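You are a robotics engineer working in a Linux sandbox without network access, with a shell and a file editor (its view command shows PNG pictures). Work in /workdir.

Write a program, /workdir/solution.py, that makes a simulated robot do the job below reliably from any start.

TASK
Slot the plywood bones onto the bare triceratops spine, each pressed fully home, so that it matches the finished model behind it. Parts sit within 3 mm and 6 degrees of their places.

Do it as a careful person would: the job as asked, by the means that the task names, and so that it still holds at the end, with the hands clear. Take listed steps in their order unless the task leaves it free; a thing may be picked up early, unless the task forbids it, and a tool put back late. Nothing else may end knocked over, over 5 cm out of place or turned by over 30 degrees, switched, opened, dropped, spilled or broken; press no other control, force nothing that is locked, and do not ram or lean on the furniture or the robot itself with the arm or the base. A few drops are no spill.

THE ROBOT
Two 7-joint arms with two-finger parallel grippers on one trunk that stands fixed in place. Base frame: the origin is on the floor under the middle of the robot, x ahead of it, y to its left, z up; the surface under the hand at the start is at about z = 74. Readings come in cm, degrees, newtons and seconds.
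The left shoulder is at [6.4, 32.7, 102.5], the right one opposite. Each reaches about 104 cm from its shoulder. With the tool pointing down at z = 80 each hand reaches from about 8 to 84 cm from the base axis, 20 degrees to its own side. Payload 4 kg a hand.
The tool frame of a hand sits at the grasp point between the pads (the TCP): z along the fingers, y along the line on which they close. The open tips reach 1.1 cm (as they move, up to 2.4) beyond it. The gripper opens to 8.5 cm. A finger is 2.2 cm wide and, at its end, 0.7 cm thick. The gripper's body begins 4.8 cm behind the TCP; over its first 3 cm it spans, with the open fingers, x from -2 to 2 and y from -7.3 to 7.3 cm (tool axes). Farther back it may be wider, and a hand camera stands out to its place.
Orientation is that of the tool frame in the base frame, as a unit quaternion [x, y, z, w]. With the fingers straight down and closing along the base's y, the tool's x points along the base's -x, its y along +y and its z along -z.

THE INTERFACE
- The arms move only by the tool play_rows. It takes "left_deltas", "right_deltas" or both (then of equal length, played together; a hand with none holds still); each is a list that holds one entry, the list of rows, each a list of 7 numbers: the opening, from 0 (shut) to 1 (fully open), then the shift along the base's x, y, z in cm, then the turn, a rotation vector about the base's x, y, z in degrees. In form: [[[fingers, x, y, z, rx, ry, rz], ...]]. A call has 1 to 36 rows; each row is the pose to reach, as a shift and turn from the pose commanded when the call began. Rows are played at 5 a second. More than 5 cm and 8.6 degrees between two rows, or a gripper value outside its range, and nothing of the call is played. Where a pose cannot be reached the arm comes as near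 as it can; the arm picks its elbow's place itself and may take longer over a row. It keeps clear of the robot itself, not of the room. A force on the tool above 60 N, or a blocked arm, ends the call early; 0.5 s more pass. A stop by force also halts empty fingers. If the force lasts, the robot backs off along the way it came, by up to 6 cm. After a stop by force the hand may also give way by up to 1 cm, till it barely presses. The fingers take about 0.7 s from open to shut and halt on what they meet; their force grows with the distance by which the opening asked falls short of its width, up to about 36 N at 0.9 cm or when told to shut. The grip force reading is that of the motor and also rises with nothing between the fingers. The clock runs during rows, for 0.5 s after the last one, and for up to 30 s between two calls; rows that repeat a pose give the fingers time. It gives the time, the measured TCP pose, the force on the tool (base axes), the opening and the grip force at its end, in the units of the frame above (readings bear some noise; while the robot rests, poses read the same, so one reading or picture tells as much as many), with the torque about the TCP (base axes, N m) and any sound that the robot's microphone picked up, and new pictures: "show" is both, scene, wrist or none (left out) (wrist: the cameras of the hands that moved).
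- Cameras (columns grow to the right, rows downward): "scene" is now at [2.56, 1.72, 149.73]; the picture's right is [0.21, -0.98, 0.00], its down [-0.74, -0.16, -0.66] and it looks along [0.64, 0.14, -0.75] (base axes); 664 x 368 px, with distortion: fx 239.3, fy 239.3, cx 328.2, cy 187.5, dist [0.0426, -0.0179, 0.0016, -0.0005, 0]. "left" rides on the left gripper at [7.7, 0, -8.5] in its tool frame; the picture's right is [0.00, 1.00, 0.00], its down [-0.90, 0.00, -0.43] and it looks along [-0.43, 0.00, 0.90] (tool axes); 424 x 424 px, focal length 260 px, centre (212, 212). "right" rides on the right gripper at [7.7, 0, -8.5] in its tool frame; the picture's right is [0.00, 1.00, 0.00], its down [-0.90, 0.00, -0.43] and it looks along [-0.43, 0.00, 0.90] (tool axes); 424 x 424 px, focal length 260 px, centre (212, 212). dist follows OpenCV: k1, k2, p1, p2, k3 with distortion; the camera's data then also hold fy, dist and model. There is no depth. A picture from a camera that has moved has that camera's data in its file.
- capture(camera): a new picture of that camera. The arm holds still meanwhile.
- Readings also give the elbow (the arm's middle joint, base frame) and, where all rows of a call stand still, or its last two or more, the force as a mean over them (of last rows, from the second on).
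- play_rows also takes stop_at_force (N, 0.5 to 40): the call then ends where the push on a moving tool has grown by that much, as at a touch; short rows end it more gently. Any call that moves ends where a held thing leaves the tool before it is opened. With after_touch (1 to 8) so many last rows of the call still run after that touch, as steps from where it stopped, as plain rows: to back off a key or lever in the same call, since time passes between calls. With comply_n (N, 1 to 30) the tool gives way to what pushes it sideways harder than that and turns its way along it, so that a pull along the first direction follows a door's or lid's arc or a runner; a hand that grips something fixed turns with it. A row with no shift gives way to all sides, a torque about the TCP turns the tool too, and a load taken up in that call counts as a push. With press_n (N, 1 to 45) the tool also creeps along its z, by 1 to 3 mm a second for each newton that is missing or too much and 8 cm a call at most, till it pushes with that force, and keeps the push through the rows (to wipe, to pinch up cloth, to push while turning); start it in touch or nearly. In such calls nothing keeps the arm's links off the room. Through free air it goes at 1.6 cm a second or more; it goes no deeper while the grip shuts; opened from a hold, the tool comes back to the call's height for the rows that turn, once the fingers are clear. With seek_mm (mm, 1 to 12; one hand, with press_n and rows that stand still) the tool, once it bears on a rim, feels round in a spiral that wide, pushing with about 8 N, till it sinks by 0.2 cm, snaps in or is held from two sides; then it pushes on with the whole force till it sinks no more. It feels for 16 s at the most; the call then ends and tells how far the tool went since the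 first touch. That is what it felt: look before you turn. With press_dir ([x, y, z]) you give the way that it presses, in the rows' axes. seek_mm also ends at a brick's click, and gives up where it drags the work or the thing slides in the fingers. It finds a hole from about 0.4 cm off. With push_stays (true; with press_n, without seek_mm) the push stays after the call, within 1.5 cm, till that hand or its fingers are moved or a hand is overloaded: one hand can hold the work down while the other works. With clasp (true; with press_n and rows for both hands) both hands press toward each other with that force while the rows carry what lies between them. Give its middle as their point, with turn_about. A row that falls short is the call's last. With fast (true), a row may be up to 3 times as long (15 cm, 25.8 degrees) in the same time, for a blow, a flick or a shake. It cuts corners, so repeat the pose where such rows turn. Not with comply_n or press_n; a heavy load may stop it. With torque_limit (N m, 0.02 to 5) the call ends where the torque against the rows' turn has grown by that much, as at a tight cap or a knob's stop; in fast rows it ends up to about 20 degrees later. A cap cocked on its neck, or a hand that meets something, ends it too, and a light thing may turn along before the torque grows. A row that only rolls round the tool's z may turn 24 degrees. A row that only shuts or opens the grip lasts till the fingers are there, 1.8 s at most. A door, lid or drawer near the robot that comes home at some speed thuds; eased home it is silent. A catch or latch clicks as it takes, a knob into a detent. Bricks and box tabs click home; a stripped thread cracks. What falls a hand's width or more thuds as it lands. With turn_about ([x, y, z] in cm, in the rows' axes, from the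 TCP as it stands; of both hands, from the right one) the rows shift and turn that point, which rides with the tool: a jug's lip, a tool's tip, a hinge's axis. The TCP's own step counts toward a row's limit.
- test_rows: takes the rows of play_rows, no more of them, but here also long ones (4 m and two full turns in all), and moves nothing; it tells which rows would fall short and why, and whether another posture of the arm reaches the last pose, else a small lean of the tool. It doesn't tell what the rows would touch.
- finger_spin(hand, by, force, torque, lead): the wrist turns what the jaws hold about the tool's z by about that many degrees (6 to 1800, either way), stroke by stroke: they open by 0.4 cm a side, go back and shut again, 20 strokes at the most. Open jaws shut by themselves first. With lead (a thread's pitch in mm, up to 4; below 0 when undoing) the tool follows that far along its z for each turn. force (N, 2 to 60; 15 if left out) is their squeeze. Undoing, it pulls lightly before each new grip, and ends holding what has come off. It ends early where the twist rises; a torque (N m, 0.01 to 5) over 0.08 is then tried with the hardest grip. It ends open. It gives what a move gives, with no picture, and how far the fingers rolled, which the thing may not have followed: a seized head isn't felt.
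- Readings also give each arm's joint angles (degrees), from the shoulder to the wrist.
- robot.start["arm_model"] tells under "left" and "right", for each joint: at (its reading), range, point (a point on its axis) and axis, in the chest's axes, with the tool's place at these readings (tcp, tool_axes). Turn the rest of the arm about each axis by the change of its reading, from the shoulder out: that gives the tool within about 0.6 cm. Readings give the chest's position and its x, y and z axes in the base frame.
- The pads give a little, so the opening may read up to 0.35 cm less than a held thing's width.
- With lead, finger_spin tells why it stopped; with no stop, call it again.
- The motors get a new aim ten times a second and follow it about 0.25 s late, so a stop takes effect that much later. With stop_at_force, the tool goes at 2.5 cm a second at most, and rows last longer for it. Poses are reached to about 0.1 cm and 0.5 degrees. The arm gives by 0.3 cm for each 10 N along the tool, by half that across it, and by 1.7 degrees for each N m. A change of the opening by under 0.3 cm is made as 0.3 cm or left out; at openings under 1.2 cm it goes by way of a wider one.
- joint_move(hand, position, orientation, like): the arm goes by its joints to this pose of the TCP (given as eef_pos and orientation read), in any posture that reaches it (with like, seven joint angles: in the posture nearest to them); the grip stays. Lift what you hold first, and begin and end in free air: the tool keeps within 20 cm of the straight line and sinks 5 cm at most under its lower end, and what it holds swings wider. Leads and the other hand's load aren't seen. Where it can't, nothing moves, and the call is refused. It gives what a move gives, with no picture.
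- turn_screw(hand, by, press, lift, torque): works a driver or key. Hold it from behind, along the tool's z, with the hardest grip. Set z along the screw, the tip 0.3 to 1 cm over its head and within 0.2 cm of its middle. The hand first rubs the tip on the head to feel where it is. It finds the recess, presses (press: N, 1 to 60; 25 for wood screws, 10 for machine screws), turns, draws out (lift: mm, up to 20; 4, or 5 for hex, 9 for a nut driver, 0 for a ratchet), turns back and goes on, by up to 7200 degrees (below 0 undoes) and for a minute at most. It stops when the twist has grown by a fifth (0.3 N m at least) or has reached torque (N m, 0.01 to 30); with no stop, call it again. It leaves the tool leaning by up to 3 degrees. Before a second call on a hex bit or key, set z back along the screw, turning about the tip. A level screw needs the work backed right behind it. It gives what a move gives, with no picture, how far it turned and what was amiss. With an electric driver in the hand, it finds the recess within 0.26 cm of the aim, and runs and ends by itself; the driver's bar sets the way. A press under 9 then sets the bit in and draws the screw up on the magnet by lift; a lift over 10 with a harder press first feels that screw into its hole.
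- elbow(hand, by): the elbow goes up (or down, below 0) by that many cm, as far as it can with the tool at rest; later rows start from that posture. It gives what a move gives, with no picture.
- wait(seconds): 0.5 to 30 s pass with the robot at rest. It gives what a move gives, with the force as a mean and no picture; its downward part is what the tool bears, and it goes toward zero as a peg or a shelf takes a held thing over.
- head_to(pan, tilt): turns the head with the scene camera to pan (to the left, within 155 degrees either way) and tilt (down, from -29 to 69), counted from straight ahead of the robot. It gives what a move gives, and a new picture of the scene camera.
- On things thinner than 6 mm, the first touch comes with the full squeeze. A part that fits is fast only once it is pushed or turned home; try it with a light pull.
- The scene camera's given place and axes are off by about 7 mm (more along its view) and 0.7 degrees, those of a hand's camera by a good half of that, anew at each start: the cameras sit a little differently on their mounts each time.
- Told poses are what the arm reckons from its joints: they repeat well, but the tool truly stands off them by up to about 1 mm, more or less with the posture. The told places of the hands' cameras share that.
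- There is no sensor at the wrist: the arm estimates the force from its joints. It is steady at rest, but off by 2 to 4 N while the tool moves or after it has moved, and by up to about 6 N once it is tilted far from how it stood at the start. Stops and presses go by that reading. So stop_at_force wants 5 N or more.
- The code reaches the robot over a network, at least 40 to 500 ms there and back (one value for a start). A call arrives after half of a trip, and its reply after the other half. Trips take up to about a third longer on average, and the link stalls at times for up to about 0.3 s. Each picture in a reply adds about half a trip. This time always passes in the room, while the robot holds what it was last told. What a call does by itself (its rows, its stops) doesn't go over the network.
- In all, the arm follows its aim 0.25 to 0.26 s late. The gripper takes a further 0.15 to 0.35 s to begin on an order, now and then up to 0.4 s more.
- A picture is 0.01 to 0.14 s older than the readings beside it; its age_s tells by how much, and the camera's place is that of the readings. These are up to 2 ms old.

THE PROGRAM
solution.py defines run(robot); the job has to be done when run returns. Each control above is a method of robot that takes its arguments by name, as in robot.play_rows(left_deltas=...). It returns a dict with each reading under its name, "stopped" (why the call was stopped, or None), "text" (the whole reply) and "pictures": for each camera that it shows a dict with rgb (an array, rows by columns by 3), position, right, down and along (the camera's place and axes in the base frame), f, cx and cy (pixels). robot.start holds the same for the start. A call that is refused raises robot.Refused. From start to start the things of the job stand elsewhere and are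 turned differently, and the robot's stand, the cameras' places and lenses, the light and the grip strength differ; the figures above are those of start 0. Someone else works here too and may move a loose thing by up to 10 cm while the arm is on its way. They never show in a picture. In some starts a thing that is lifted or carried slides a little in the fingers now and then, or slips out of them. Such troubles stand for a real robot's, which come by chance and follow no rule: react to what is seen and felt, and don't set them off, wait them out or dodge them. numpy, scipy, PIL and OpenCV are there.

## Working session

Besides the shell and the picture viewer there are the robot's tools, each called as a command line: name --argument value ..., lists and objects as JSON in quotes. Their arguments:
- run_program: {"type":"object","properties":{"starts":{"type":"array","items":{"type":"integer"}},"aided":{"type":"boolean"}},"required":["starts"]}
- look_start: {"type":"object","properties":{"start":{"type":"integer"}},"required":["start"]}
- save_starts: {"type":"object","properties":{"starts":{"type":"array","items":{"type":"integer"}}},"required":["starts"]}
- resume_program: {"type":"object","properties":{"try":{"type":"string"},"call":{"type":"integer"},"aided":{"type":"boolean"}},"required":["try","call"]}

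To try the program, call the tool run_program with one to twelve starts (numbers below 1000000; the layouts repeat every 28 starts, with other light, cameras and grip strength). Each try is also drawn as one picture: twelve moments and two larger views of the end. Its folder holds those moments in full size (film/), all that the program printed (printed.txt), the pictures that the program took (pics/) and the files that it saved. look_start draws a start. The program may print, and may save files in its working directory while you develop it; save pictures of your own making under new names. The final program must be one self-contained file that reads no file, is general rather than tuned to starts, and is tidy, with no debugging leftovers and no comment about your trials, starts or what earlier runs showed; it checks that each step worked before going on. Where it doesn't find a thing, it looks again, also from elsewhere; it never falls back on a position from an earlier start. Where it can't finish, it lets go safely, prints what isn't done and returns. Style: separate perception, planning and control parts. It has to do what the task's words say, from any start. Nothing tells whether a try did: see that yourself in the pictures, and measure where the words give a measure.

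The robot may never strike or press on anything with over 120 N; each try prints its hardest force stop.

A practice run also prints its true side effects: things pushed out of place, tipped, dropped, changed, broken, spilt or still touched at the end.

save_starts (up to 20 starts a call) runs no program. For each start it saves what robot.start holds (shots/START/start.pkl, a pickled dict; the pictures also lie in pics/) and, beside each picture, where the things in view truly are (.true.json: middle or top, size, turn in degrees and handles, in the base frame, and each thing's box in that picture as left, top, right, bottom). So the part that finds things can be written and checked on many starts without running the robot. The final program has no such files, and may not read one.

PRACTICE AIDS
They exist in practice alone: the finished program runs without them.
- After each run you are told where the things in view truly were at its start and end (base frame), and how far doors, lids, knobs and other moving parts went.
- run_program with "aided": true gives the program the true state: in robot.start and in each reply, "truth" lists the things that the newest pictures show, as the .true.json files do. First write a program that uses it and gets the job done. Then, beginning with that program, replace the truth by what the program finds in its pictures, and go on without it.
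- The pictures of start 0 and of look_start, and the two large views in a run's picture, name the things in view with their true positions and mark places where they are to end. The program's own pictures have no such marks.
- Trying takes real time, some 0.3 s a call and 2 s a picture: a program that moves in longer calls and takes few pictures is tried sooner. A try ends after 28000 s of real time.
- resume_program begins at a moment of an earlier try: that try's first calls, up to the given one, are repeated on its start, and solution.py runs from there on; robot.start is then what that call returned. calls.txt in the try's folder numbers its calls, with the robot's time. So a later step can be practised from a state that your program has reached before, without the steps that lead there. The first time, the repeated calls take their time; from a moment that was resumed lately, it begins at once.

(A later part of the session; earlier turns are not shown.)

```bash
cd /workdir && cat src/40_planning.py
```

```text
# ======================================================================================
# Planning: postures, paths, viewpoints and grasps
# ======================================================================================

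POINTING_DOWN = np.diag([1.0, -1.0, -1.0])
CEILING = TABLE_HEIGHT + 17.5
PICK_GAP, RELEASE_GAP = 2.0, 1.5
LOW_HOVER = JOINT_OVERLAP + 0.5
PARK_POSTURE = (-33, 5, 0, 100, 0, 75, 0)
ARM_CLEARANCE = 2.0
MOST_SLIDE = 4.2
AWKWARD, IMPOSSIBLE = 3.2, 30


def tool_axes(yaw, lean=(0, 0, 0)):
    return turn(lean) @ turn(UP * yaw) @ POINTING_DOWN


def leaning_axes(angles, yaw_step):
    """(angle, axes) of the tool at all yaws, pointing down or leaning by these angles to any side."""
    leans = [np.zeros(3)] + [angle * turn(UP * side)[0] for angle in angles for side in range(0, 360, 30)]
    return [(np.linalg.norm(lean), tool_axes(yaw, lean)) for yaw in range(0, 360, yaw_step) for lean in leans]


def yaw_and_lean(tool):
    along = tool[:3, 2]
    axis = np.cross(-UP, along)
    lean = unit(axis) * np.degrees(np.arctan2(np.linalg.norm(axis), -along[2]))
    return bearing(turn(-lean) @ tool[:3, 0]), lean


def signed_angle(a, b, axis):
    return np.degrees(np.arctan2(np.cross(a, b) @ axis, a @ b))


class ArmModel:
    """An arm with its elbow up, for judging which tool poses suit it."""

    def __init__(self, start, hand):
        model = start["arm_model"][hand]
        points = np.array(model["point"] + [model["tcp"]], float)
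        self.upper, self.fore, self.hand = np.linalg.norm(np.diff(points[[1, 3, 5, 7]], axis=0), axis=1)
        self.shoulder = np.array(start["chest position"]) + (*points[0, :2], points[1, 2])
        self.reach = self.upper + self.fore - 0.6
        outward = np.copysign(PARK_POSTURE[0], self.shoulder[1])
        self.park = pose(self.shoulder + turn(UP * outward) @ (35, 0, 2.5), tool_axes(outward))

    def wrist(self, tool):
        return tool[:3, 3] - self.hand * tool[:3, 2]

    def stretch(self, tool):
        return np.linalg.norm(self.wrist(tool) - self.shoulder)

    def heading(self, point):
        return bearing(point - self.shoulder)

    def elbow(self, tool):
        line = self.wrist(tool) - self.shoulder
        span = min(np.linalg.norm(line), self.reach)
        along, line = (span ** 2 + self.upper ** 2 - self.fore ** 2) / (2 * span), unit(line)
        return self.shoulder + along * line + np.sqrt(max(self.upper ** 2 - along ** 2, 0)) * unit(UP - line[2] * line)

    def wrist_angles(self, tool):
        """The forearm's twist, the wrist's bend and the hand's roll."""
        wrist = self.wrist(tool)
        forearm = unit(wrist - self.elbow(tool))
        hinge = unit(np.cross(forearm, tool[:3, 2]))
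        return (signed_angle(unit(np.cross(UP, wrist - self.shoulder)), hinge, forearm),
                signed_angle(forearm, tool[:3, 2], hinge), signed_angle(-hinge, tool[:3, 1], tool[:3, 2]))

    def strain(self, tool):
        """0 for an easy pose, more toward the arm's limits, and infinite beyond them."""
        stretch = self.stretch(tool)
        if not 31 < stretch <= self.reach or np.linalg.norm(self.wrist(tool)[:2]) < 29:
            return np.inf
        twist, bend, roll = np.abs(self.wrist_angles(tool))
        if twist > 100 or not 12 < bend < 112 or roll > 152:
            return np.inf
        excess = [(stretch - self.reach + 4) / 4, (38 - stretch) / 7, (twist - 60) / 40, (30 - bend) / 18,
                  (bend - 100) / 12, (roll - 95) / 57]
        return float(np.sum(np.maximum(excess, 0) ** 2))

    def eased(self, tool, pivot, slack=0.0):
        """The pose, leaned about a pivot as little as brings it within reach."""
        axis = unit(np.cross(self.wrist(tool) - pivot, self.shoulder - self.wrist(tool)))
        for angle in np.arange(0, 45, 0.5):
            leaned = turned_about(tool, axis * angle, pivot)
            if self.stretch(leaned) <= self.reach - slack:
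                break
        return leaned

    def spheres(self, tool):
        """The arm and hand as centres and radii."""
        elbow, wrist = self.elbow(tool), self.wrist(tool)
        hand = transform(tool, [(0, 0, -24), (0, 0, -17), (5, 0, -15), (0, 0, -9), (7.5, 0, -10), (0, 3.5, -5),
                                (0, -3.5, -5), (0, 0, 0)])
        centres = np.vstack([np.linspace(self.shoulder, elbow, 7), np.linspace(elbow, wrist, 6), hand])
        return centres, np.r_[[6.5] * 7, [5.5] * 6, 5, 5, 5, 6, 3.5, 3.5, 3.5, 4]


def sphere_gap(first, second):
    distances = np.linalg.norm(first[0][:, None] - second[0], axis=2)
    return (distances - first[1][:, None] - second[1]).min()


def cloud(bodies):
    return np.vstack([transform(body.pose, body.plate.cloud) for body in bodies] + [np.zeros((0, 3))])


def line_path(model, start, goal, pivot):
    """Closely spaced poses from start to goal, turning the way that the wrist can.

    pivot is a point of the tool; the tool leans about it where the arm would not reach.
    """
    (yaw, lean), (last_yaw, last_lean) = yaw_and_lean(start), yaw_and_lean(goal)
    first, last = transform(start, pivot), transform(goal, pivot)
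    slack = min(model.reach - max(model.stretch(start), model.stretch(goal)), 1.0)
    spacing, options = np.clip(np.linalg.norm(last - first) / 12, 0.25, 0.74), []
    for swing in wrapped(last_yaw - yaw) * np.ones(2) - (0, np.copysign(360, wrapped(last_yaw - yaw))):
        count = int(max(np.linalg.norm(last - first) / spacing, np.hypot(swing, np.linalg.norm(last_lean - lean)) / 1.8)) + 1
        path = []
        for share in np.arange(1, count + 1) / count:
            point = first + share * (last - first)
            axes = tool_axes(yaw + share * swing, lean + share * (last_lean - lean))
            path.append(model.eased(pose(point - axes @ pivot, axes), point, min(slack, 1.0) - 0.01))
        rolls = np.unwrap([model.wrist_angles(tool)[2] for tool in [start] + path[::-5][::-1]], period=360)
        options.append((np.abs(rolls).max(), path))
        if options[0][0] < 165:
            break
    return min(options, key=by_first)[1]


def thinned(start, path, stride):
    """As few of the poses as leave no step longer than the stride or wider than a row allows."""
    kept = [start]
    for tool, following in zip(path, path[1:] + [None]):
        if following is None or np.any(np.array(separation(kept[-1], following)) > (stride, 7.5)):
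            kept.append(tool)
    return kept[1:]


def load_points(world, arm):
    """The corners of what a hand holds, in the tool's frame; the fingertips if it is empty."""
    return np.vstack([UP * tip_reach(PLY)] + [transform(piece.link.pose, piece.plate.points) for piece in world.on(arm)])


def raised(world, arm, tool, ceiling=CEILING):
    """The pose straight above this one at which the hand and its load clear everything."""
    load = load_points(world, arm)
    lowest = min(arm.shape.lowest(tool), transform(tool, load)[:, 2].min())
    tool = shifted(tool, UP * max(ceiling - lowest, 0))
    return arm.model.eased(tool, transform(tool, far_end(load)))


def far_end(load):
    return load[load[:, 2] > load[:, 2].max() - 1].mean(0)


def route(world, arm, start, goal):
    """Paths up from the start, across, and down to the goal or to the ceiling over it."""
    pivot, shape = far_end(load_points(world, arm)), arm.shape
    tall = cloud(world.model.fixed if world.model.found else [])
    for ceiling in CEILING + np.array([0, 5, 10]):
        stops = [start, raised(world, arm, start, ceiling), raised(world, arm, goal, ceiling), raised(world, arm, goal)]
        legs = [line_path(arm.model, a, b, pivot) for a, b in zip(stops, stops[1:]) if max(separation(a, b)) > 0.02]
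        if all(shape.clearance(tool, tall) > 2 for tool in sum(legs, [])[::3]):
            break
    return legs


def descent(world, arm, goal):
    """Paths to the point over a goal at the tool's present height, and straight down from there."""
    pivot = far_end(load_points(world, arm))
    above = shifted(goal, UP * (transform(arm.aim, pivot) - transform(goal, pivot))[2])
    above = arm.model.eased(above, transform(above, pivot))
    return [line_path(arm.model, a, b, pivot) for a, b in ((arm.aim, above), (above, goal))]


def arm_gap(model, legs, spheres):
    """How near an arm comes to the other's spheres along these paths."""
    return min([sphere_gap(model.spheres(tool), spheres) for tool in sum(legs, [])[::-2]], default=np.inf)


def vantage(world, arm, target, distances, preference, obstacles=()):
    """The best viewpoint that an arm can get to and away from, or None.

    obstacles are the other arm's spheres as it stands, and as it is going to stand.
    """
    things = cloud([body for body in world.bodies() if body not in world.on(arm)])
    model, shape = arm.model, arm.shape
    free = (tool for tool in viewpoints(model, target, distances, preference, arm.aim)
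            if shape.lowest(tool) >= CEILING and shape.clearance(tool, things) > 2.5
            and all(arm_gap(model, [[tool]], spheres) > ARM_CLEARANCE + 1.5 for spheres in obstacles))
    for tool in itertools.islice(free, 25):
        there_and_back = route(world, arm, arm.aim, tool) + route(world, arm, tool, model.park)
        if all(arm_gap(model, there_and_back, spheres) > ARM_CLEARANCE for spheres in obstacles[:1]):
            return tool
    return None


def viewpoints(model, target, distances, preference, near):
    """Tool poses whose camera looks at the target, the best and nearest first.

    preference(direction, tool) rates a direction of view; less is better.
    """
    rated = []
    for lean, axes in leaning_axes((12, 24, 34, 44), 15):
        direction = axes @ CAMERA_AXES[:, 2]
        for rank, distance in enumerate(distances):
            tool = pose(target - distance * direction - axes @ CAMERA_PLACE, axes)
            cost = preference(direction, tool)
            if cost < np.inf:
                way = np.linalg.norm(tool[:3, 3] - near[:3, 3]) / 150 + np.linalg.norm(axes - near[:3, :3]) / 8
                rated.append((cost + model.strain(tool) + 0.3 * rank + lean / 200 + way, tool))
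    return [tool for cost, tool in sorted(rated, key=by_first) if cost < np.inf]


def facing(normal, elevation):
    """Prefers views of a face with that normal from about that many degrees above."""
    def preference(direction, _):
        squareness, steepness = abs(unit(direction[:2]) @ normal[:2]), np.degrees(np.arcsin(-direction[2]))
        if squareness < 0.55 or abs(steepness - elevation) > 16:
            return np.inf
        return 5 * (1 - min(squareness, 0.92)) ** 2 + ((steepness - elevation) / 16) ** 2
    return preference


def anywhere(direction, _):
    """Prefers flat views, from any side."""
    return 3 * direction[2] ** 2


def along(wanted):
    """Prefers views in about that direction."""
    def preference(direction, _):
        return np.inf if direction @ wanted < 0.9 else 40 * (1 - direction @ wanted)
    return preference


def from_above(model, roll):
    """Prefers steep views with the hand rolled by that much."""
    def preference(direction, tool):
        return np.inf if direction[2] > -0.7 else ((model.wrist_angles(tool)[2] - roll) / 25) ** 2
    return preference


def pad_area(plate, tool):
    """How much of the plate lies between the pads, with the tool's pose given in the plate's frame."""
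    local = transform(inverse(tool), plate.dots)
    beyond = local[:, 2] - tip_reach(PLY)
    return np.sum((np.abs(local[:, 0]) < 1.1) & (beyond < 0) & (beyond > -3.8)) * DOT_SPACING ** 2


def pinch(tip, tilt, camera_side):
    """The tool's pose, in a plate's frame, with the fingertips at that point of its faces."""
    axes = turn((0, tilt, 0)) @ tool_axes(90 - 90 * camera_side)
    return pose(np.asarray(tip) - tip_reach(PLY) * axes[:, 2], axes)


@functools.cache
def face_grasps(kind, tilt, camera_side):
    """Ways to pinch a piece from above, as (weakness, tool in the piece's frame); the firmest first."""
    plate, grasps = SHAPES[kind], []
    if kind in CARRIERS:
        x, z = SLOT_ENDS[kind]
        for aside, above in itertools.product(np.arange(1.5, 3.7, 0.25), np.arange(-1.6, 1.0, 0.35)):
            tool = pinch((x - np.sign(x) * aside, 0, z + above), tilt, camera_side)
            grasps.append((pad_area(plate, tool), 0.3 * (aside - 1.5), tool))
    else:
        forward = turn((0, tilt, 0)) @ -UP
        for depth in (1.8, 1.3, 0.8) if kind == "frill" else (0.9, 0.7, 0.5, 0.3):
            tool = pinch(UP * (plate.high[2] - 0.8) + depth * forward, tilt, camera_side)
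            grasps.append((pad_area(plate, tool), 0, tool))
    ample = 5.0 if kind in CARRIERS else 2.5
    rated = [(lever + 3 * max(1 - area / ample, 0) ** 2 - area / 100, tool) for area, lever, tool in grasps if area > 1.2]
    return sorted(rated, key=by_first)


def surroundings(bodies, frame):
    """Bodies as seen from a frame, in a form that can be a key."""
    return tuple((body.plate, tuple(np.round(inverse(frame) @ body.pose, 2).ravel())) for body in bodies)


@functools.lru_cache(64)
def surrounding_cloud(around):
    return np.vstack([transform(np.reshape(frame, (4, 4)), plate.cloud) for plate, frame in around])


@functools.cache
def fitting_grasp(kind, tilt, camera_side, at_start, at_seat):
    """The firmest grasp that leaves the fingers room in both surroundings, or None."""
    for weakness, tool in face_grasps(kind, tilt, camera_side):
        if (hand_shape(RELEASE_GAP).clearance(tool, surrounding_cloud(at_seat)) > 0.22
                and hand_shape(PICK_GAP).clearance(tool, surrounding_cloud(at_start)) > 0.3):
            return weakness, tool
    return None


class Transfer:
    """A way to take a piece to its seat: which arm, and the tool in the piece's frame."""

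    def __init__(self, piece, arm, grasp, seat, cost):
        self.piece, self.arm, self.grasp, self.seat, self.cost = piece, arm, grasp, seat, cost


def work_strain(model, tool, rise):
    """The strain of working at a pose and straight above it."""
    strain = model.strain(tool)
    return max(strain, model.strain(shifted(tool, UP * rise))) if strain < np.inf else strain


def has_room(world, tool, board, margin=0.8):
    """Whether a hand at work on one board keeps clear of what stands on the others or lies about."""
    others = cloud([body for each in world.boards + [world.table] if each is not board for body in world.group(each)])
    return hand_shape(PICK_GAP).clearance(tool, others) > margin


def plan_transfer(world, arms, piece, seat):
    """The easiest way to take a piece from where it stands to its seat, or None."""
    start, spine, best = piece.pose, world.spine.link.pose, None
    at_start = surroundings([body for body in world.group(piece.carrier) if body is not piece], start)
    ends = [(end, surroundings(world.group(world.spine), spine @ end)) for end in equivalents(piece.kind, seat)]
    for tilt, side in itertools.product(sorted(range(-45, 46, 5), key=abs), (1, -1)):
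        leaning = (tilt / 22) ** 2 + abs(tilt) / 60 + 0.3 * (tilt * side > 0)
        for end, at_seat in ends:
            fitting = (best is None or leaning < best.cost) and fitting_grasp(piece.kind, tilt, side, at_start, at_seat)
            for arm in arms if fitting else ():
                weakness, grasp = fitting
                pick, place = start @ grasp, spine @ end @ grasp
                cost = (leaning + weakness + work_strain(arm.model, pick, HOLDER_DEPTH + 0.4)
                        + work_strain(arm.model, place, LOW_HOVER))
                if (cost < (best.cost if best else np.inf)
                        and has_room(world, pick, piece.carrier) and has_room(world, place, world.spine)):
                    best = Transfer(piece, arm, grasp, end, cost)
    return best


def stock(world, kind):
    return [piece for piece in world.pieces if piece.kind == kind and piece.carrier in world.holders]


def plan_step(world, arms, kind, seat):
    """The easiest transfer of any piece of that kind from a holder, or None."""
    plans = [plan_transfer(world, arms, piece, seat) for piece in stock(world, kind)]
    return min(filter(None, plans), key=lambda plan: plan.cost, default=None)


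def outlook(world, arms, steps, chosen=None):
    """What the steps (or the chosen ones among them) would cost, done one after another."""
    before = [(piece, piece.carrier, piece.link.pose) for piece in world.pieces]
    costs = {}
    for index, (kind, seat) in enumerate(steps):
        plan = None
        if chosen is None or index in chosen:
            plan = plan_step(world, arms, kind, seat)
            costs[index] = plan.cost if plan else IMPOSSIBLE
        (plan.piece if plan else stock(world, kind)[0]).put(world.spine, plan.seat if plan else seat)
    for piece, carrier, frame in before:
        piece.put(carrier, frame)
    return costs


def slide_goals(world, board):
    """Poses near a board's own place to which it can be slid without touching another."""
    others = cKDTree(cloud([body for each in world.boards if each is not board for body in each.fixed[:2]])[:, :2])
    footprint = transform(board.fixed[0].chain[1].pose, board.fixed[0].plate.cloud)
    for direction, angle in itertools.product(range(90, 271, 30), (0, -20, 20)):
        goal = shifted(board.origin @ pose(yaw=angle), MOST_SLIDE * turn(UP * direction)[:, 0])
        points = transform(goal, footprint)
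        if others.query(points[:, :2])[0].min() > 3 and world.inside_table(points).min() > 3:
            yield goal


def handles(world, board):
    """Tool poses, in a board's frame, that pinch something by which it can be slid."""
    for tilt, side in itertools.product((0, -10, 10, -20, 20, -30, 30), (1, -1)):
        if board is world.spine:
            yield from (pinch((x, 0, z), tilt, side) for x, z in ((0, 10.4), (-2.8, 10.5), (-12.8, 8.6), (11.3, 8.2)))
        else:
            yield from (piece.link.pose @ tool for piece in world.on(board) for _, tool in face_grasps(piece.kind, tilt, side)[:1])


def plan_handle(world, arms, board, goal):
    """The arm and handle with which to slide a board to that pose, or None."""
    options = [(work_strain(arm.model, board.link.pose @ handle, 2) + work_strain(arm.model, goal @ handle, 2)
                + np.linalg.norm(handle[:2, 3]) / 6 + 6 * (1 + handle[2, 2]), arm, handle)
               for handle in handles(world, board) for arm in arms]
    own = transform(inverse(board.link.pose), cloud(world.group(board)))
    for cost, arm, handle in sorted(options, key=by_first):
        if (cost < np.inf and hand_shape(PICK_GAP).clearance(handle, own) > 0.35
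                and all(has_room(world, place @ handle, board) for place in (board.link.pose, goal))):
            return arm, handle
    return None


def plan_slide(world, arms, steps):
    """Where a step is out of easy reach: (board, goal, arm, handle) of a slide that helps, or None."""
    costs = outlook(world, arms, steps)
    hard = [index for index, cost in costs.items() if cost > AWKWARD]
    if not hard:
        return None

    def cost_with(board, goal, chosen=None):
        was, board.link.pose = board.link.pose, goal
        total = sum(outlook(world, arms, steps, chosen).values())
        board.link.pose = was
        return total + separation(board.origin, goal)[1] / 40

    kinds = {steps[index][0] for index in hard}
    boards = [world.spine] + [board for board in world.holders if any(piece.kind in kinds for piece in world.on(board))]
    slides = sorted(((board, goal) for board in boards for goal in slide_goals(world, board)),
                    key=lambda slide: cost_with(*slide, hard))
    for total, board, goal in sorted(((cost_with(*slide), *slide) for slide in slides[:5]), key=by_first):
        handle = total < sum(costs.values()) - 2 and plan_handle(world, arms, board, goal)
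        if handle:
            return board, goal, *handle
    return None
```

```bash
cd /workdir && cat src/45_regrasping.py; cat dev/debug.py dev/d2.py dev/d3.py dev/build.py
```

```text
# ======================================================================================
# Planning for a piece that lies loose: picking it up and passing it from hand to hand
# ======================================================================================

PLATE_NORMAL = np.array([0.0, 1.0, 0.0])
PAD_HALF = 1.1
HAND_OVER_COST = 1.5
STAND_OFF = 14


class Grasp:
    """The tool's pose in a piece's frame, the width between the pads, and the gap that goes round it."""

    def __init__(self, tool, width=PLY, weakness=0.0):
        self.tool, self.width, self.weakness = tool, width, weakness
        self.gap = min(width + PICK_GAP - PLY, FULL_GAP)


def held_grasp(piece):
    """The grasp with which a piece is held now."""
    return Grasp(inverse(piece.link.pose), piece.carrier.width if piece.carrier.width > 1.5 * PLY else PLY)


def tool_at(tip, forward, closing, width):
    return pose(tip - tip_reach(width) * forward, np.array([np.cross(closing, forward), closing, forward]).T)


def edge_contact(along, aside, half):
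    """Where pads of that half width meet an outline from both sides, and how badly they sit."""
    def extremes(width):
        return np.array([along[np.abs(aside) < width].min(), along[np.abs(aside) < width].max()])

    ends = extremes(half)
    touches = [aside[(np.abs(aside) < half) & (np.abs(along - end) < 0.07)] for end in ends]
    skew = max(max(map(min, touches)) - min(map(max, touches)), 0) / (ends[1] - ends[0] + 0.1)
    slope = np.abs(extremes(half + 0.4) - ends).max() / 0.4
    flaw = 3 * skew + 2 * slope + 0.4 * max(1 - max(map(np.ptp, touches)), 0)
    return ends, flaw if skew < 0.25 and slope < 0.45 else np.inf


def edge_grasps(contact, closing, width, flaw, leans):
    """Grasps of two edges from either face. beyond is how far the tips pass the far face."""
    for normal, lean, beyond in itertools.product((PLATE_NORMAL, -PLATE_NORMAL), leans, (1.0, 0.4, 0, -0.2)):
        sideways, sine, cosine = np.cross(closing, normal), np.sin(np.radians(lean)), np.cos(np.radians(lean))
        tip = (contact + (PLY / 2 + beyond - PAD_HALF * abs(sine)) * normal
               + PAD_HALF * cosine * np.clip(lean / 30, -1, 1) * sideways)
        weakness = flaw + (lean / (30 + 40 * max(beyond, 0))) ** 2 + 0.2 * (beyond < 0.2) + 0.8 * (beyond < 0)
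        yield Grasp(tool_at(tip, cosine * normal + sine * sideways, closing, width), width, weakness)


@functools.cache
def all_grasps(kind):
    """Ways to hold a piece by its faces from any side, or by two edges."""
    plate, grasps = SHAPES[kind], []
    border = np.linspace(plate.border, np.roll(plate.border, -1, 0), 3, endpoint=False).reshape(-1, 2)
    for angle in range(0, 360, 10):
        way = turn(PLATE_NORMAL * angle) @ UP
        side = np.cross(PLATE_NORMAL, way)
        along, across = border @ way[::2], border @ side[::2]
        for offset in np.arange(across.min() + 0.3, across.max() - 0.2, 0.5):
            (ends, flaw), (narrow_ends, narrow_flaw) = (edge_contact(along, across - offset, half) for half in (PAD_HALF, 0.4))
            for depth in (1.2, 2.2, 3.3) * (angle % 20 == 0):
                tool = tool_at(offset * side + (ends[0] + depth) * way, way, PLATE_NORMAL, PLY)
                area = pad_area(plate, tool)
                grasps += [Grasp(tool @ pose(yaw=roll), PLY, 2 * max(1 - area / 3.5, 0) ** 2) for roll in (0, 180) if area > 1]
            if flaw < np.inf and 2 * PLY < ends[1] - ends[0] < FULL_GAP - 1.2:
                may_lean = narrow_flaw < np.inf and np.abs(narrow_ends - ends).max() < 0.2
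                grasps += edge_grasps(offset * side + ends.mean() * way, way, ends[1] - ends[0],
                                      flaw + abs(offset - plate.dots.mean(0) @ side) / 10, range(-60, 61, 15) if may_lean else [0])
    return grasps


def seat_cost(world, arm, piece, grasp, seat):
    """How hard it is for an arm to bring a piece into that seat with that grasp; infinite if it can't."""
    local = transform(inverse(grasp.tool), piece.plate.dots)
    pads = piece.plate.dots[(np.abs(local[:, 0]) < PAD_HALF) & (np.abs(local[:, 2] - tip_reach(PLY) + 1.9) < 1.9)]
    area, tilt = len(pads) * DOT_SPACING ** 2, np.degrees(np.arccos(np.clip(-grasp.tool[2, 2], -1, 1)))
    if grasp.width > PLY or tilt > 55 or area < 0.5:
        return np.inf
    lever = abs(pads[:, 0].mean() - SLOT_ENDS[piece.kind][0]) - (1.5 if piece.kind in CARRIERS else 0.2)
    seated = world.spine.link.pose @ seat
    strain = work_strain(arm.model, seated @ grasp.tool, LOW_HOVER)
    if (lever > (2.5 if piece.kind in CARRIERS else 1.0) or strain == np.inf
            or hand_shape(RELEASE_GAP).clearance(grasp.tool, surrounding_cloud(surroundings(world.group(world.spine), seated))) < 0
            or not has_room(world, seated @ grasp.tool, world.spine, 0.3)):
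        return np.inf
    return strain + (tilt / 22) ** 2 + tilt / 60 + 0.5 * max(lever, 0) + 3 * max(1 - area / 3, 0) ** 2


def best_seat(world, arm, piece, grasp, seat):
    """(cost, pose) of the easiest among the poses that fill a seat."""
    return min(((seat_cost(world, arm, piece, grasp, end), end) for end in equivalents(piece.kind, seat)), key=by_first)


def seating_grasps(world, arm, piece, seat):
    """Grasps with which an arm can seat a piece, as (cost, grasp); the best first."""
    arounds = [surrounding_cloud(surroundings(world.group(world.spine), world.spine.link.pose @ end))
               for end in equivalents(piece.kind, seat)]
    rated = []
    for tilt, side in itertools.product(range(-45, 46, 5), (1, -1)):
        roomy = (Grasp(tool) for _, tool in face_grasps(piece.kind, tilt, side)
                 if min(hand_shape(RELEASE_GAP).clearance(tool, around) for around in arounds) > 0.28)
        rated += [(best_seat(world, arm, piece, grasp, seat)[0], grasp) for grasp in itertools.islice(roomy, 1)]
    return sorted((entry for entry in rated if entry[0] < np.inf), key=by_first)


def hands_fit(given, taken, margin=0.6):
    """Whether one hand can come and take a piece, and the other then let go and leave."""
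    if given.tool[:3, 2] @ taken.tool[:3, 2] > 0.85 - margin / 2:
        return False
    for back, (moving, still) in itertools.product((0, 2, 4.5), ((taken, given), (given, taken))):
        tool = moving.tool @ pose((0, 0, -back))
        for gap in (moving.gap, moving.width)[:2 - bool(back)]:
            if hand_shape(still.width).clearance(still.tool, transform(tool, hand_shape(gap).cloud)) < margin:
                return False
    return True


def meeting(world, holds):
    """(strain, pose of the piece) at which the two (arm, grasp) can both hold it."""
    (_, left), (_, right) = sorted(holds, key=lambda hold: HANDS.index(hold[0].hand))
    across = unit(right.tool[:3, 2] - left.tool[:3, 2])
    forward = left.tool[:3, 2] + right.tool[:3, 2]
    forward = unit(forward if np.linalg.norm(forward) > 0.1 else np.cross(across, (1, 2, 3)))
    own = pose((left.tool[:3, 3] + right.tool[:3, 3]) / 2, np.array([forward, across, np.cross(forward, across)]).T)
    ahead = np.clip(world.table_top[:, 0].min() + 24, 46, 54)
    best = np.inf, None
    for pitch, roll, yaw in itertools.product(range(-180, 180, 20), (0, -20, 20), (0, -25, 25)):
        frame = pose((ahead, 0, 0), turn(UP * yaw) @ turn((roll, 0, 0)) @ turn((0, pitch, 0))) @ inverse(own)
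        if max((frame @ grasp.tool)[2, 2] for _, grasp in holds) < 0.2:
            lowest = min(-9, *(hand_shape(grasp.gap).lowest(frame @ grasp.tool) for _, grasp in holds))
            frame = shifted(frame, UP * (CEILING + 0.5 - lowest))
            strain = (abs(roll) + abs(yaw)) / 200
            for (arm, grasp), back in itertools.product(holds, (0, STAND_OFF)):
                strain += arm.model.strain(frame @ grasp.tool @ pose((0, 0, -back))) / 2 if strain < best[0] else 0
            if strain < best[0]:
                best = strain, frame
    return best


def stand_offs(taker, piece, grasp):
    """Poses from which a hand sees a piece that it is to take over: one from aside, if any, and one from behind."""
    giver, behind = piece.carrier, piece.pose @ grasp.tool @ pose((0, 0, -STAND_OFF))
    aside = [turned_about(behind, behind[:3, 0] * angle, piece.middle) for angle in (40, -40, 25, -25)]
    rated = [(taker.model.strain(tool) + index // 2, tool) for index, tool in enumerate(aside)
             if taker.shape.lowest(tool) > CEILING - 3 and giver.shape.clearance(giver.aim, transform(tool, taker.shape.cloud)) > 2.5]
    return [tool for strain, tool in sorted(rated, key=by_first)[:1] if strain < np.inf] + [behind]


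class Relay:
    """Finds the hand-overs after which some hand can seat a piece."""

    def __init__(self, world, arms, piece, seat):
        self.world, self.piece, self.seat = world, piece, seat
        self.other = dict(zip(arms, arms[::-1]))
        self.finals = {arm: seating_grasps(world, arm, piece, seat) for arm in arms}

    def cheapest(self, arm, held, options, limit):
        """Of the options (cost, grasp) for the other hand, the cheapest that it can take over."""
        best, tried = (limit, None, None), 0
        for cost, grasp in options:
            if cost + HAND_OVER_COST >= best[0] - 0.3 or tried == 6:
                break
            if hands_fit(held, grasp):
                strain, frame = meeting(self.world, ((arm, held), (self.other[arm], grasp)))
                best, tried = min(best, (cost + HAND_OVER_COST + strain, grasp, frame), key=by_first), tried + 1
        return best

    def between(self, arm, held, limit):
        """Options (cost, grasp) with which the other hand can hold a piece while this one takes it anew."""
        finals = [grasp for _, grasp in self.finals[arm][:4]]
        ways = np.array([finals[0].tool[:3, 2], held.tool[:3, 2]])
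        opposed = sorted(all_grasps(self.piece.kind), key=lambda grasp: grasp.weakness + (ways @ grasp.tool[:3, 2] + 0.2).clip(0).sum())
        usable = (grasp for grasp in opposed[:600:3] if hands_fit(held, grasp) and any(hands_fit(grasp, final) for final in finals))
        return sorted(((grasp.weakness + self.cheapest(self.other[arm], grasp, self.finals[arm], limit)[0], grasp)
                       for grasp in itertools.islice(usable, 6)), key=by_first)

    def plan(self, arm, held, limit=IMPOSSIBLE, twice=True):
        """(cost, grasp for the other hand, where they meet); no grasp where this hand is to keep the piece."""
        best = min(best_seat(self.world, arm, self.piece, held, self.seat)[0], limit), None, None
        best = min(best, self.cheapest(arm, held, self.finals[self.other[arm]], best[0]), key=by_first)
        if twice and self.finals[arm] and best[0] > self.finals[arm][0][0] + 2 * HAND_OVER_COST + 1.5:
            best = min(best, self.cheapest(arm, held, self.between(arm, held, best[0]), best[0]), key=by_first)
        return best


def sweep(shift, height):
    """The shifts along a move and a rise after it."""
    return np.vstack([np.linspace(0, shift, int(np.linalg.norm(shift) / 0.4) + 2),
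                      np.linspace(shift, shift + UP * height, int(height / 0.4) + 2)])


class Clutter:
    """What stands around a loose piece."""

    def __init__(self, world, piece):
        self.world, self.piece, self.own = world, piece, cloud([piece])
        ground = world.ground()
        plywood, blocks = cloud([body for body in world.bodies() if body not in ground + [piece]]), cloud(ground)
        self.plywood, self.blocks = (points[np.linalg.norm(points - piece.middle, axis=1) < 38] for points in (plywood, blocks))
        self.rise = min(self.plywood[:, 2].max(initial=piece.middle[2] + 3), CEILING) - self.own[:, 2].min()

    def clear(self, gap, tool, shifts, also=()):
        """Whether the hand touches nothing at these shifts from a pose; its tips may rest on the ground."""
        shape = hand_shape(gap)
        if self.world.above_ground(transform(tool, shape.corners) + shifts[:, None, None]).min() < -0.06:
            return False
        return all(shape.clearance(shifted(tool, shift), points) > margin
                   for shift in shifts for points, margin in ((self.plywood, 0.2), (self.blocks, -0.06), *also))

    def passable(self, arm, gap, tool, shift, also=()):
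        """Whether the hand can go from a pose by a shift, and then up and away."""
        return (work_strain(arm.model, shifted(tool, shift), 3) < np.inf
                and self.clear(gap, tool, sweep(shift, self.rise + 2)[::2], also))

    def entry(self, arm, gap, tool, also=()):
        """The shift back from a pose at which the hand can come down to it, or None."""
        return next((shift for shift in np.outer((2.5, 0, 5, 9), -tool[:3, 2]) if self.passable(arm, gap, tool, shift, also)), None)

    def friction(self, shifts):
        """How hard the piece rubs on things while it goes by these shifts."""
        middle = self.piece.middle + shifts[-1] / 2
        near = self.plywood[np.linalg.norm((self.plywood - middle)[:, :2], axis=1) < 6 + np.linalg.norm(shifts[-1, :2]) / 2]
        room = self.piece.plate.distances(transform(inverse(self.piece.pose), near - shifts[:, None])).min(1, initial=1)
        room = np.minimum(room, self.world.above_ground(self.own[::4] + shifts[:, None]).min(1))
        return 3 * np.clip(min(room[0], 0) - 0.06 - room, 0, None).sum() + np.clip(0.3 - room, 0, 0.3).sum() / 10

    def exits(self):
        """Moves that free the piece for a rise, as (cost, shift); the best first."""
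        ways = [turn(UP * side) @ (np.cos(slope), 0, np.sin(slope)) for side in range(0, 360, 20) for slope in (0.1, 0.5, 1.0)]
        ways += [sign * axis for axis in self.piece.pose[:3, :3].T for sign in (1, -1) if sign * axis[2] > 0.05]
        shifts = [np.zeros(3)] + [way * length for way in ways for length in (1.5, 3, 5.5, 9)]
        return sorted(((self.friction(sweep(shift, self.rise)) + np.linalg.norm(shift) / 15, shift) for shift in shifts), key=by_first)


class Approach:
    """A way to get at a piece: the tool comes down at the shift entry from its pose, and leaves by the shift leave."""

    def __init__(self, arm, grasp, tool, entry, leave, cost):
        self.arm, self.grasp, self.tool, self.entry, self.leave, self.cost = arm, grasp, tool, entry, leave, cost


def repeats(tool, failed):
    """How many of the failed tool poses are much like this one."""
    return sum(np.all(np.array(separation(tool, old)) < (1.5, 25)) for old in failed)


def plan_pickup(world, arms, piece, seat, failed):
    """The best way to lift a loose piece so that it can be seated, or None. failed are tool poses to shun."""
    clutter, relay, frame = Clutter(world, piece), Relay(world, arms, piece, seat), piece.pose
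    exits, candidates = [entry for entry in clutter.exits() if entry[0] < 4], []
    for arm in arms:
        onward = HAND_OVER_COST + min((cost for cost, _ in relay.finals[relay.other[arm]]), default=4.5)
        for cost, grasp in relay.finals[arm] + [(grasp.weakness + onward, grasp) for grasp in all_grasps(piece.kind)]:
< truncated lines 255-287 >
...rated, key=by_first)[:150]:
        if clutter.clear(0, tool, sweep(shift, 0)[::2]):
            entry = clutter.entry(arm, 0, shifted(tool, UP), [(clutter.own, 0.3)])
            if entry is not None and clutter.passable(arm, 0, shifted(tool, UP + shift), entry):
                return Approach(arm, None, tool, entry, shift, cost)
    return None


def plan_push(world, arm, piece):
    """A way to press on a piece that stands in its slot, straight over the slot, or None."""
    clutter, border, x = Clutter(world, piece), piece.plate.border, SLOT_ENDS[piece.kind][0]
    top = transform(piece.pose, (x, 0, border[np.abs(border[:, 0] - x) < 0.3, 1].max()))
    options = [((lean / 20) ** 2, pose(top - tip_reach(0) * axes[:, 2], axes)) for lean, axes in leaning_axes((10, 20, 30, 40), 30)]
    return plan_touch(clutter, touches(clutter, [arm], options), np.zeros(3))


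def upper_spots(points):
    """A few places, well apart, on the upper side of a cloud."""
    spots = []
    for point, near in zip(points, cKDTree(points[:, :2]).query_ball_point(points[:, :2], 0.7)):
        spot = points[near][points[near, 2] > point[2] - 0.25].mean(0)
        if points[near, 2].max() < point[2] + 0.15 and all(np.linalg.norm(spot - old) > 1.6 for old in spots):
            spots.append(spot)
    return spots


def plan_drag(world, arms, piece, failed):
    """A way to draw a loose piece into the open with a fingertip on it, or None. failed are tool poses to shun."""
    clutter, options = Clutter(world, piece), []
    things = cKDTree(np.vstack([clutter.plywood, piece.middle + 50])[:, :2])
    corners = np.array([(x, y, tip_reach(0)) for x in (-PAD_HALF, PAD_HALF) for y in (-0.7, 0.7)])
    for spot, (lean, axes) in itertools.product(upper_spots(clutter.own), leaning_axes((12, 30, 50), 20)):
        tips = corners @ axes.T
        tool = pose(spot - np.average(tips, 0, np.exp(-5 * tips[:, 2])), axes)
        options.append(((lean / 50) ** 2 + 3 * repeats(tool, failed), tool))
    rated = list(touches(clutter, arms, options))

    def hindrance(shift):
        return 0.4 * clutter.friction(sweep(shift, 0)) - things.query((clutter.own + shift)[:, :2])[0].clip(0, 4).mean()

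    shifts = [length * turn(UP * side)[:, 0] for side in range(0, 360, 20) for length in (3, 5.5, 8)]
    for shift in sorted(shifts, key=hindrance)[:20]:
        leading = [(cost + (piece.middle - transform(tool, UP * tip_reach(0))) @ unit(shift) / 2, arm, tool)
                   for cost, arm, tool in rated]
        plan = plan_touch(clutter, leading, shift)
        if plan:
            return plan
    return None


def in_slot(world, piece, seat):
    """The pose that fills a seat and just over which the piece stands, or None."""
    for end in equivalents(piece.kind, seat):
        off = deviation(*(frame @ pose(slot_end(piece.kind)) for frame in (world.spine.link.pose @ end, piece.pose)))
        if np.linalg.norm(off[:2]) < 0.3 and off[2] < 1 and np.linalg.norm(off[3:]) < 5:
            return end
    return None


def free_place(world, arm, piece):
    """A tool pose at which a held piece touches the table, well away from everything else."""
    things = cKDTree(cloud([body for body in world.bodies() if body is not piece])[:, :2])
    spots = lattice((30, -50, TABLE_HEIGHT), (70, 50, TABLE_HEIGHT), 4).reshape(-1, 3)
    room = np.minimum(things.query(spots[:, :2])[0], world.inside_table(spots) - 3)
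    tools = [pose(spot + UP * load_points(world, arm)[:, 2].max(), tool_axes(arm.model.heading(spot))) for spot in spots]
    return min(zip(room, tools), key=lambda entry: work_strain(arm.model, entry[1], 15) - min(entry[0], 15))[1]


# ---------------------------------------------------------------- development logging
import pickle as _pickle, time as _time, traceback as _tb
np.set_printoptions(suppress=True, linewidth=220, precision=2)
_LOG = []
_STATE = {"depth": 0, "truth": {}, "n": 0, "job": None}


def _say(*a):
    line = "  " * _STATE["depth"] + " ".join(str(x) for x in a)
    if _STATE.get("replay"):
        print(line, flush=True)
    else:
        with open("trace.txt", "a") as f:
            f.write(line + "\n")


def _name(x):
    for k in ("hand", "kind", "name"):
        if isinstance(getattr(x, k, None), str):
            return getattr(x, k)
    if isinstance(x, np.ndarray) and x.shape == (4, 4):
        return str(x[:3, 3].round(1))
    return x if isinstance(x, (str, int, float, bool, type(None))) else ""


def _wrap(owner, name, after=None):
    get = owner.__getitem__ if isinstance(owner, dict) else lambda n: getattr(owner, n)
    try:
        f = get(name)
    except (KeyError, AttributeError):
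        return

    def g(*a, **k):
        _say(">", name, *[_name(x) for x in a])
        _STATE["depth"] += 1
        t = _time.process_time()
        try:
            r = f(*a, **k)
            if after:
                after(r, *a)
            if isinstance(r, (bool, np.bool_)) or _time.process_time() - t > 3:
                _say("=", _name(r), f"cpu {_time.process_time() - t:.1f}")
            return r
        except Trouble as e:
            _say("TROUBLE", e)
            raise
        except Exception:
            _say("CRASH", _tb.format_exc()[-900:])
            raise
        finally:
            _STATE["depth"] -= 1
    if isinstance(owner, dict):
        owner[name] = g
    else:
        setattr(owner, name, g)


_call = Rig.call


def _logged_call(self, name, **k):
    try:
        r = _call(self, name, **k)
    except Trouble as e:
        _LOG.append((name, k, "refused " + str(e)))
        _say("REFUSED", name, e)
        raise
    _LOG.append((name, k, r))
    _STATE["n"] += 1
    for t in r.get("truth") or []:
        _STATE["truth"].setdefault(t["name"], []).append(t)
    _STATE["now"] = r.get("truth") or _STATE.get("now")
    heard = [l for l in r["text"].split("\n") if "heard" in l]
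    if name in ("play_rows", "joint_move", "wait", "elbow"):
        hands = [h for h in HANDS if h + "_deltas" in k or k.get("hand") == h]
        for h in hands:
            n = len(k.get(h + "_deltas", [[]])[0])
            _say(f"#{_STATE['n']} t{r['t']:.0f} {h[0]} {n}r" + name * (n == 0), np.array(r[h + "_eef_pos"]), "F", np.array(r[h + "_contact_force"]), "gap", r[h + "_finger_gap"],
                 np.round(r[h + "_joint angles"]).astype(int).tolist(), "STOP " + str(r["stopped"]) if r["stopped"] else "", *heard)
    else:
        _say(f"#{_STATE['n']} {name}", k if name != "test_rows" else r["text"], *heard)
    return r


Rig.call = _logged_call
_best_fit = best_fit


def best_fit(scenes, freedom, guesses, rate, reaches=WIDE_STEPS):
    ratings = []

    def rated(found):
        ratings.append(rate(found))
        return ratings[-1]
    r = _best_fit(scenes, freedom, guesses, rated, reaches)
    _say("fit", np.round(ratings, 2), "slack", *[deviation(np.eye(4), v.slack.pose) for v, _ in scenes if v.slack in freedom])
    _STATE["scenes"] = scenes
    if _STATE.get("hook"):
        _STATE["hook"](scenes, ratings)
    return r


def _board(b):
    p = b.link.pose
    c = transform(p, (-0.575, 0, 0)) if b.name in ("spine", "finished model") else p[:3, 3]
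    true = [t for t in _STATE.get("now") or [] if t["name"].endswith(b.name)]
    extra = ("ERR", c[:2] - true[0]["centre"][:2], round(wrapped(bearing(p[:, 0]) - true[0]["yaw"]), 1)) if true else ()
    _say(b.name, c, round(bearing(p[:, 0]), 1), *extra)


def _after_gauge(r, world, piece, own, other):
    _board(world.spine)
    job = _STATE["job"]
    _say("grip", deviation(_STATE["grip"], piece.link.pose), "mounted", *[deviation(b.seat, b.link.pose)[3:].round(1) for b in world.on(world.spine)[:2]])
    _say("piece off seat", deviation(job.home(piece) @ piece.link.pose @ pose(slot_end(piece.kind)), piece.pose @ pose(slot_end(piece.kind))))


def _after_pick(r, job, step):
    piece = step.piece
    if piece.carrier in job.arms:
        grasp = inverse(piece.link.pose)
        _STATE["grip"] = piece.link.pose.copy()
        _say("holds", piece.kind, piece.carrier.hand, "tilt", round(np.degrees(np.arccos(-grasp[2, 2]))), "tool in piece", grasp[:3, 3], "pad", round(pad_area(piece.plate, grasp), 1))


def _true(piece):
    true = [t for t in _STATE.get("now") or [] if t["name"].endswith(piece.kind)]
    if not true:
        return "no truth"
    t = min(true, key=lambda t: np.linalg.norm(piece.middle - t["centre"]))
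    return f"ERR {piece.middle - t['centre']} tilt {np.degrees(np.arccos(piece.pose[2, 2])):.0f}/{t.get('tilt')}"


def _grasp(g):
    return f"{'face' if g.width == PLY else 'edge'} w{g.width:.1f} wk{g.weakness:.1f} at {g.tool[:3, 3]} fwd {g.tool[:3, 2]}"


def _after_held(r, world, piece, views, by_faces):
    _say("in hand", deviation(_STATE["grip"], piece.link.pose), _true(piece))
    _STATE["grip"] = piece.link.pose.copy()


_G = globals()
_view_init, _locate_stray, _plan_pickup, _CASES = View.__init__, locate_stray, plan_pickup, []


def _keeping_init(self, picture, mount):
    _view_init(self, picture, mount)
    self._picture, self._truth = picture, _STATE.get("now")


def _case(what, w, piece, **more):
    true = {}
    _CASES.append(dict(what=what, n=_STATE["n"], boards={b.name: b.link.pose.copy() for b in w.boards}, table=w.table_top, index=w.pieces.index(piece),
                       pieces=[(p.kind, getattr(p.carrier, "name", None) or p.carrier.hand, p.link.pose.copy(), p.seat) for p in w.pieces], **more))
    _pickle.dump(_CASES, open(_STATE.get("folder", ".") + "/cases.pkl", "wb"))


def locate_stray(world, piece, clues, lost_at, usual):
    r = _locate_stray(world, piece, clues, lost_at, usual)
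    _case("stray", world, piece, lost_at=lost_at, usual=usual, rating=r,
          views=[dict(picture=c.view._picture, mount=c.view.chain[1].pose, mask=c.view.mask, truth=c.view._truth) for c in clues])
    return r


def plan_pickup(world, arms, piece, seat, failed):
    _case("pickup", world, piece, seat=seat, failed=list(failed))
    return _plan_pickup(world, arms, piece, seat, failed)


View.__init__ = _keeping_init
_wrap(_G, "locate", lambda r, w, b, *a: _board(b))
_wrap(_G, "survey", lambda r, w, *v: [_board(b) for b in w.boards])
_wrap(_G, "calibrate", lambda r, w, m, s: (_say("mount", deviation(np.eye(4), m.pose)), [_board(b) for b in {b for _, b in s}]))
_wrap(_G, "rib_evidence", lambda r, *a: _say({"".join(x[0] for x in k): round(v) for k, v in r.items()}))
_wrap(_G, "gauge", _after_gauge)
_wrap(_G, "gauge_seated", lambda r, w, p, v: _say("seated", deviation(p.seat, p.link.pose)))
_wrap(Job, "take", _after_pick)
_wrap(Job, "pick_up", _after_pick)
_wrap(Job, "hand_over", lambda r, job, piece, *a: _STATE.update(grip=piece.link.pose.copy()))
_wrap(_G, "gauge_held", _after_held)
_wrap(_G, "locate_stray", lambda r, w, p, *a: _say(f"stray {r:.2f}", p.middle, "normal", p.pose[:3, 1], _true(p)))
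_wrap(_G, "plan_pickup", lambda r, *a: r and _say(r.arm.hand, f"cost {r.cost:.1f}", _grasp(r.grasp), "dir", r.tool[:3, 2], "in", r.entry, "out", r.leave))
_relay_plan = Relay.plan


def _logged_plan(self, arm, held, *a, **k):
    r = _relay_plan(self, arm, held, *a, **k)
    if not a:
        _say(f"relay {r[0]:.1f}", r[1] and _grasp(r[1]), *[(r[2] @ g.tool)[:3, 2] for g in (held, r[1]) if r[1]])
    return r


Relay.plan = _logged_plan
for _n in [n for n in vars(Job) if not n.startswith("_") and n not in ("take", "pick_up", "hand_over", "measure", "run", "partner", "home", "look", "travel",
                                                                    "park", "can_seat", "carrier_of", "look_at", "persist", "press")]:
    _wrap(Job, _n)
_wrap(Arm, "press")
for _n in ("plan_drag", "plan_push"):
    _wrap(_G, _n, lambda r, *a: _say(*((r.arm.hand, f"cost {r.cost:.1f}", "tip", transform(r.tool, UP * 2.44), "dir", r.tool[:3, 2], "in", r.entry, "by", r.leave) if r else ["none"])))
_wrap(_G, "plan_slide", lambda r, *a: r and _say(r[0].name, r[1][:3, 3] - r[0].link.pose[:3, 3], deviation(r[0].link.pose, r[1])[5], r[2].hand, r[3][:3, 3]))


def print(*a, _print=print, **k):
    if not _STATE.get("replay"):
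        _say("PRINT", *a)
    _print(*a, **k)


def run(robot):
    job = _STATE["job"] = Job(robot)
    _STATE["now"] = robot.start.get("truth")
    try:
        job.run()
    except Exception:
        _say(_tb.format_exc()); print(_tb.format_exc()[-300:])
    finally:
        print("done", sum(s.done for s in job.steps), "CPU", round(_time.process_time()), "calls", _STATE["n"], "t", job.rig.reading["t"])
        if not _STATE.get("replay"):
            _pickle.dump((robot.start, _LOG), open("log.pkl", "wb"))
# practice only: lets pieces go on the way, to practise getting them back
DROP_CHANCE = 0.3
_play, _take = Arm.play, Job.take


def _dropping_take(self, step):
    if "rng" not in _STATE:
        _STATE["rng"] = np.random.default_rng(int(self.rig.reading["t"] * 1000))
    rng = _STATE["rng"]
    _STATE["fuse"] = None
    _take(self, step)
    if rng.random() < DROP_CHANCE:
        _STATE["fuse"] = int(rng.choice([rng.integers(1, 9), rng.integers(1, 30)]))


def _dropping_play(self, poses, **options):
    if self.width and _STATE.get("fuse") is not None:
        if _STATE["fuse"] < len(poses[:30]) and not options:
            cut, _STATE["fuse"] = _STATE["fuse"], None
            poses = (poses + poses[-1:] * 3)[:cut + 3]
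            rows = [np.r_[0.2 * (i >= cut), t[:3, 3] - self.aim[:3, 3], turn_vector(t[:3, :3] @ self.aim[:3, :3].T)].tolist() for i, t in enumerate(poses)]
            _say("DROP")
            self.rig.call("play_rows", **{self.hand + "_deltas": [rows + rows[-1:] * 2]})
            self.aim = self.link.pose = self.tool
            return _play(self, [self.aim] * 3)
        _STATE["fuse"] = max(_STATE["fuse"] - len(poses), 0)
    return _play(self, poses, **options)


Job.take, Arm.play = _dropping_take, _dropping_play
# practice only: leaves some pieces unpressed and some loose ones ungripped, to practise the fingertip moves
_press, _real_pickup = Arm.press, plan_pickup


def _lazy_press(self, home):
    if self.width and _STATE["rng"].random() < 0.35:
        _say("LAZY")
        self.follow(self.line(shifted(home, UP * (self.aim[2, 3] - home[2, 3])), shifted(home, UP * 0.25)), 0.3, stop_at_force=5)
        return self.tool[2, 3] < home[2, 3] + 0.6
    return _press(self, home)


def plan_pickup(world, arms, piece, seat, failed):
    if not failed and piece.middle[2] < 83 and abs(piece.pose[2, 2]) < 0.97 and _STATE["rng"].random() < 0.5:
        _say("FORCED DRAG")
        return None
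    return _real_pickup(world, arms, piece, seat, failed)


Arm.press = _lazy_press
import glob,sys
parts=[open(f).read().strip('\n') for f in sorted(glob.glob('/workdir/src/*.py'))]
s='\n\n\n'.join(parts)+'\n'
if 'final' not in sys.argv:
    s+=open('/workdir/dev/debug.py').read()
    for f in sys.argv[1:]: s+='\n'+open(f).read()
open('/workdir/solution.py','w').write(s)
compile(s,'solution.py','exec'); print(len(s.split('\n')),'lines')
```

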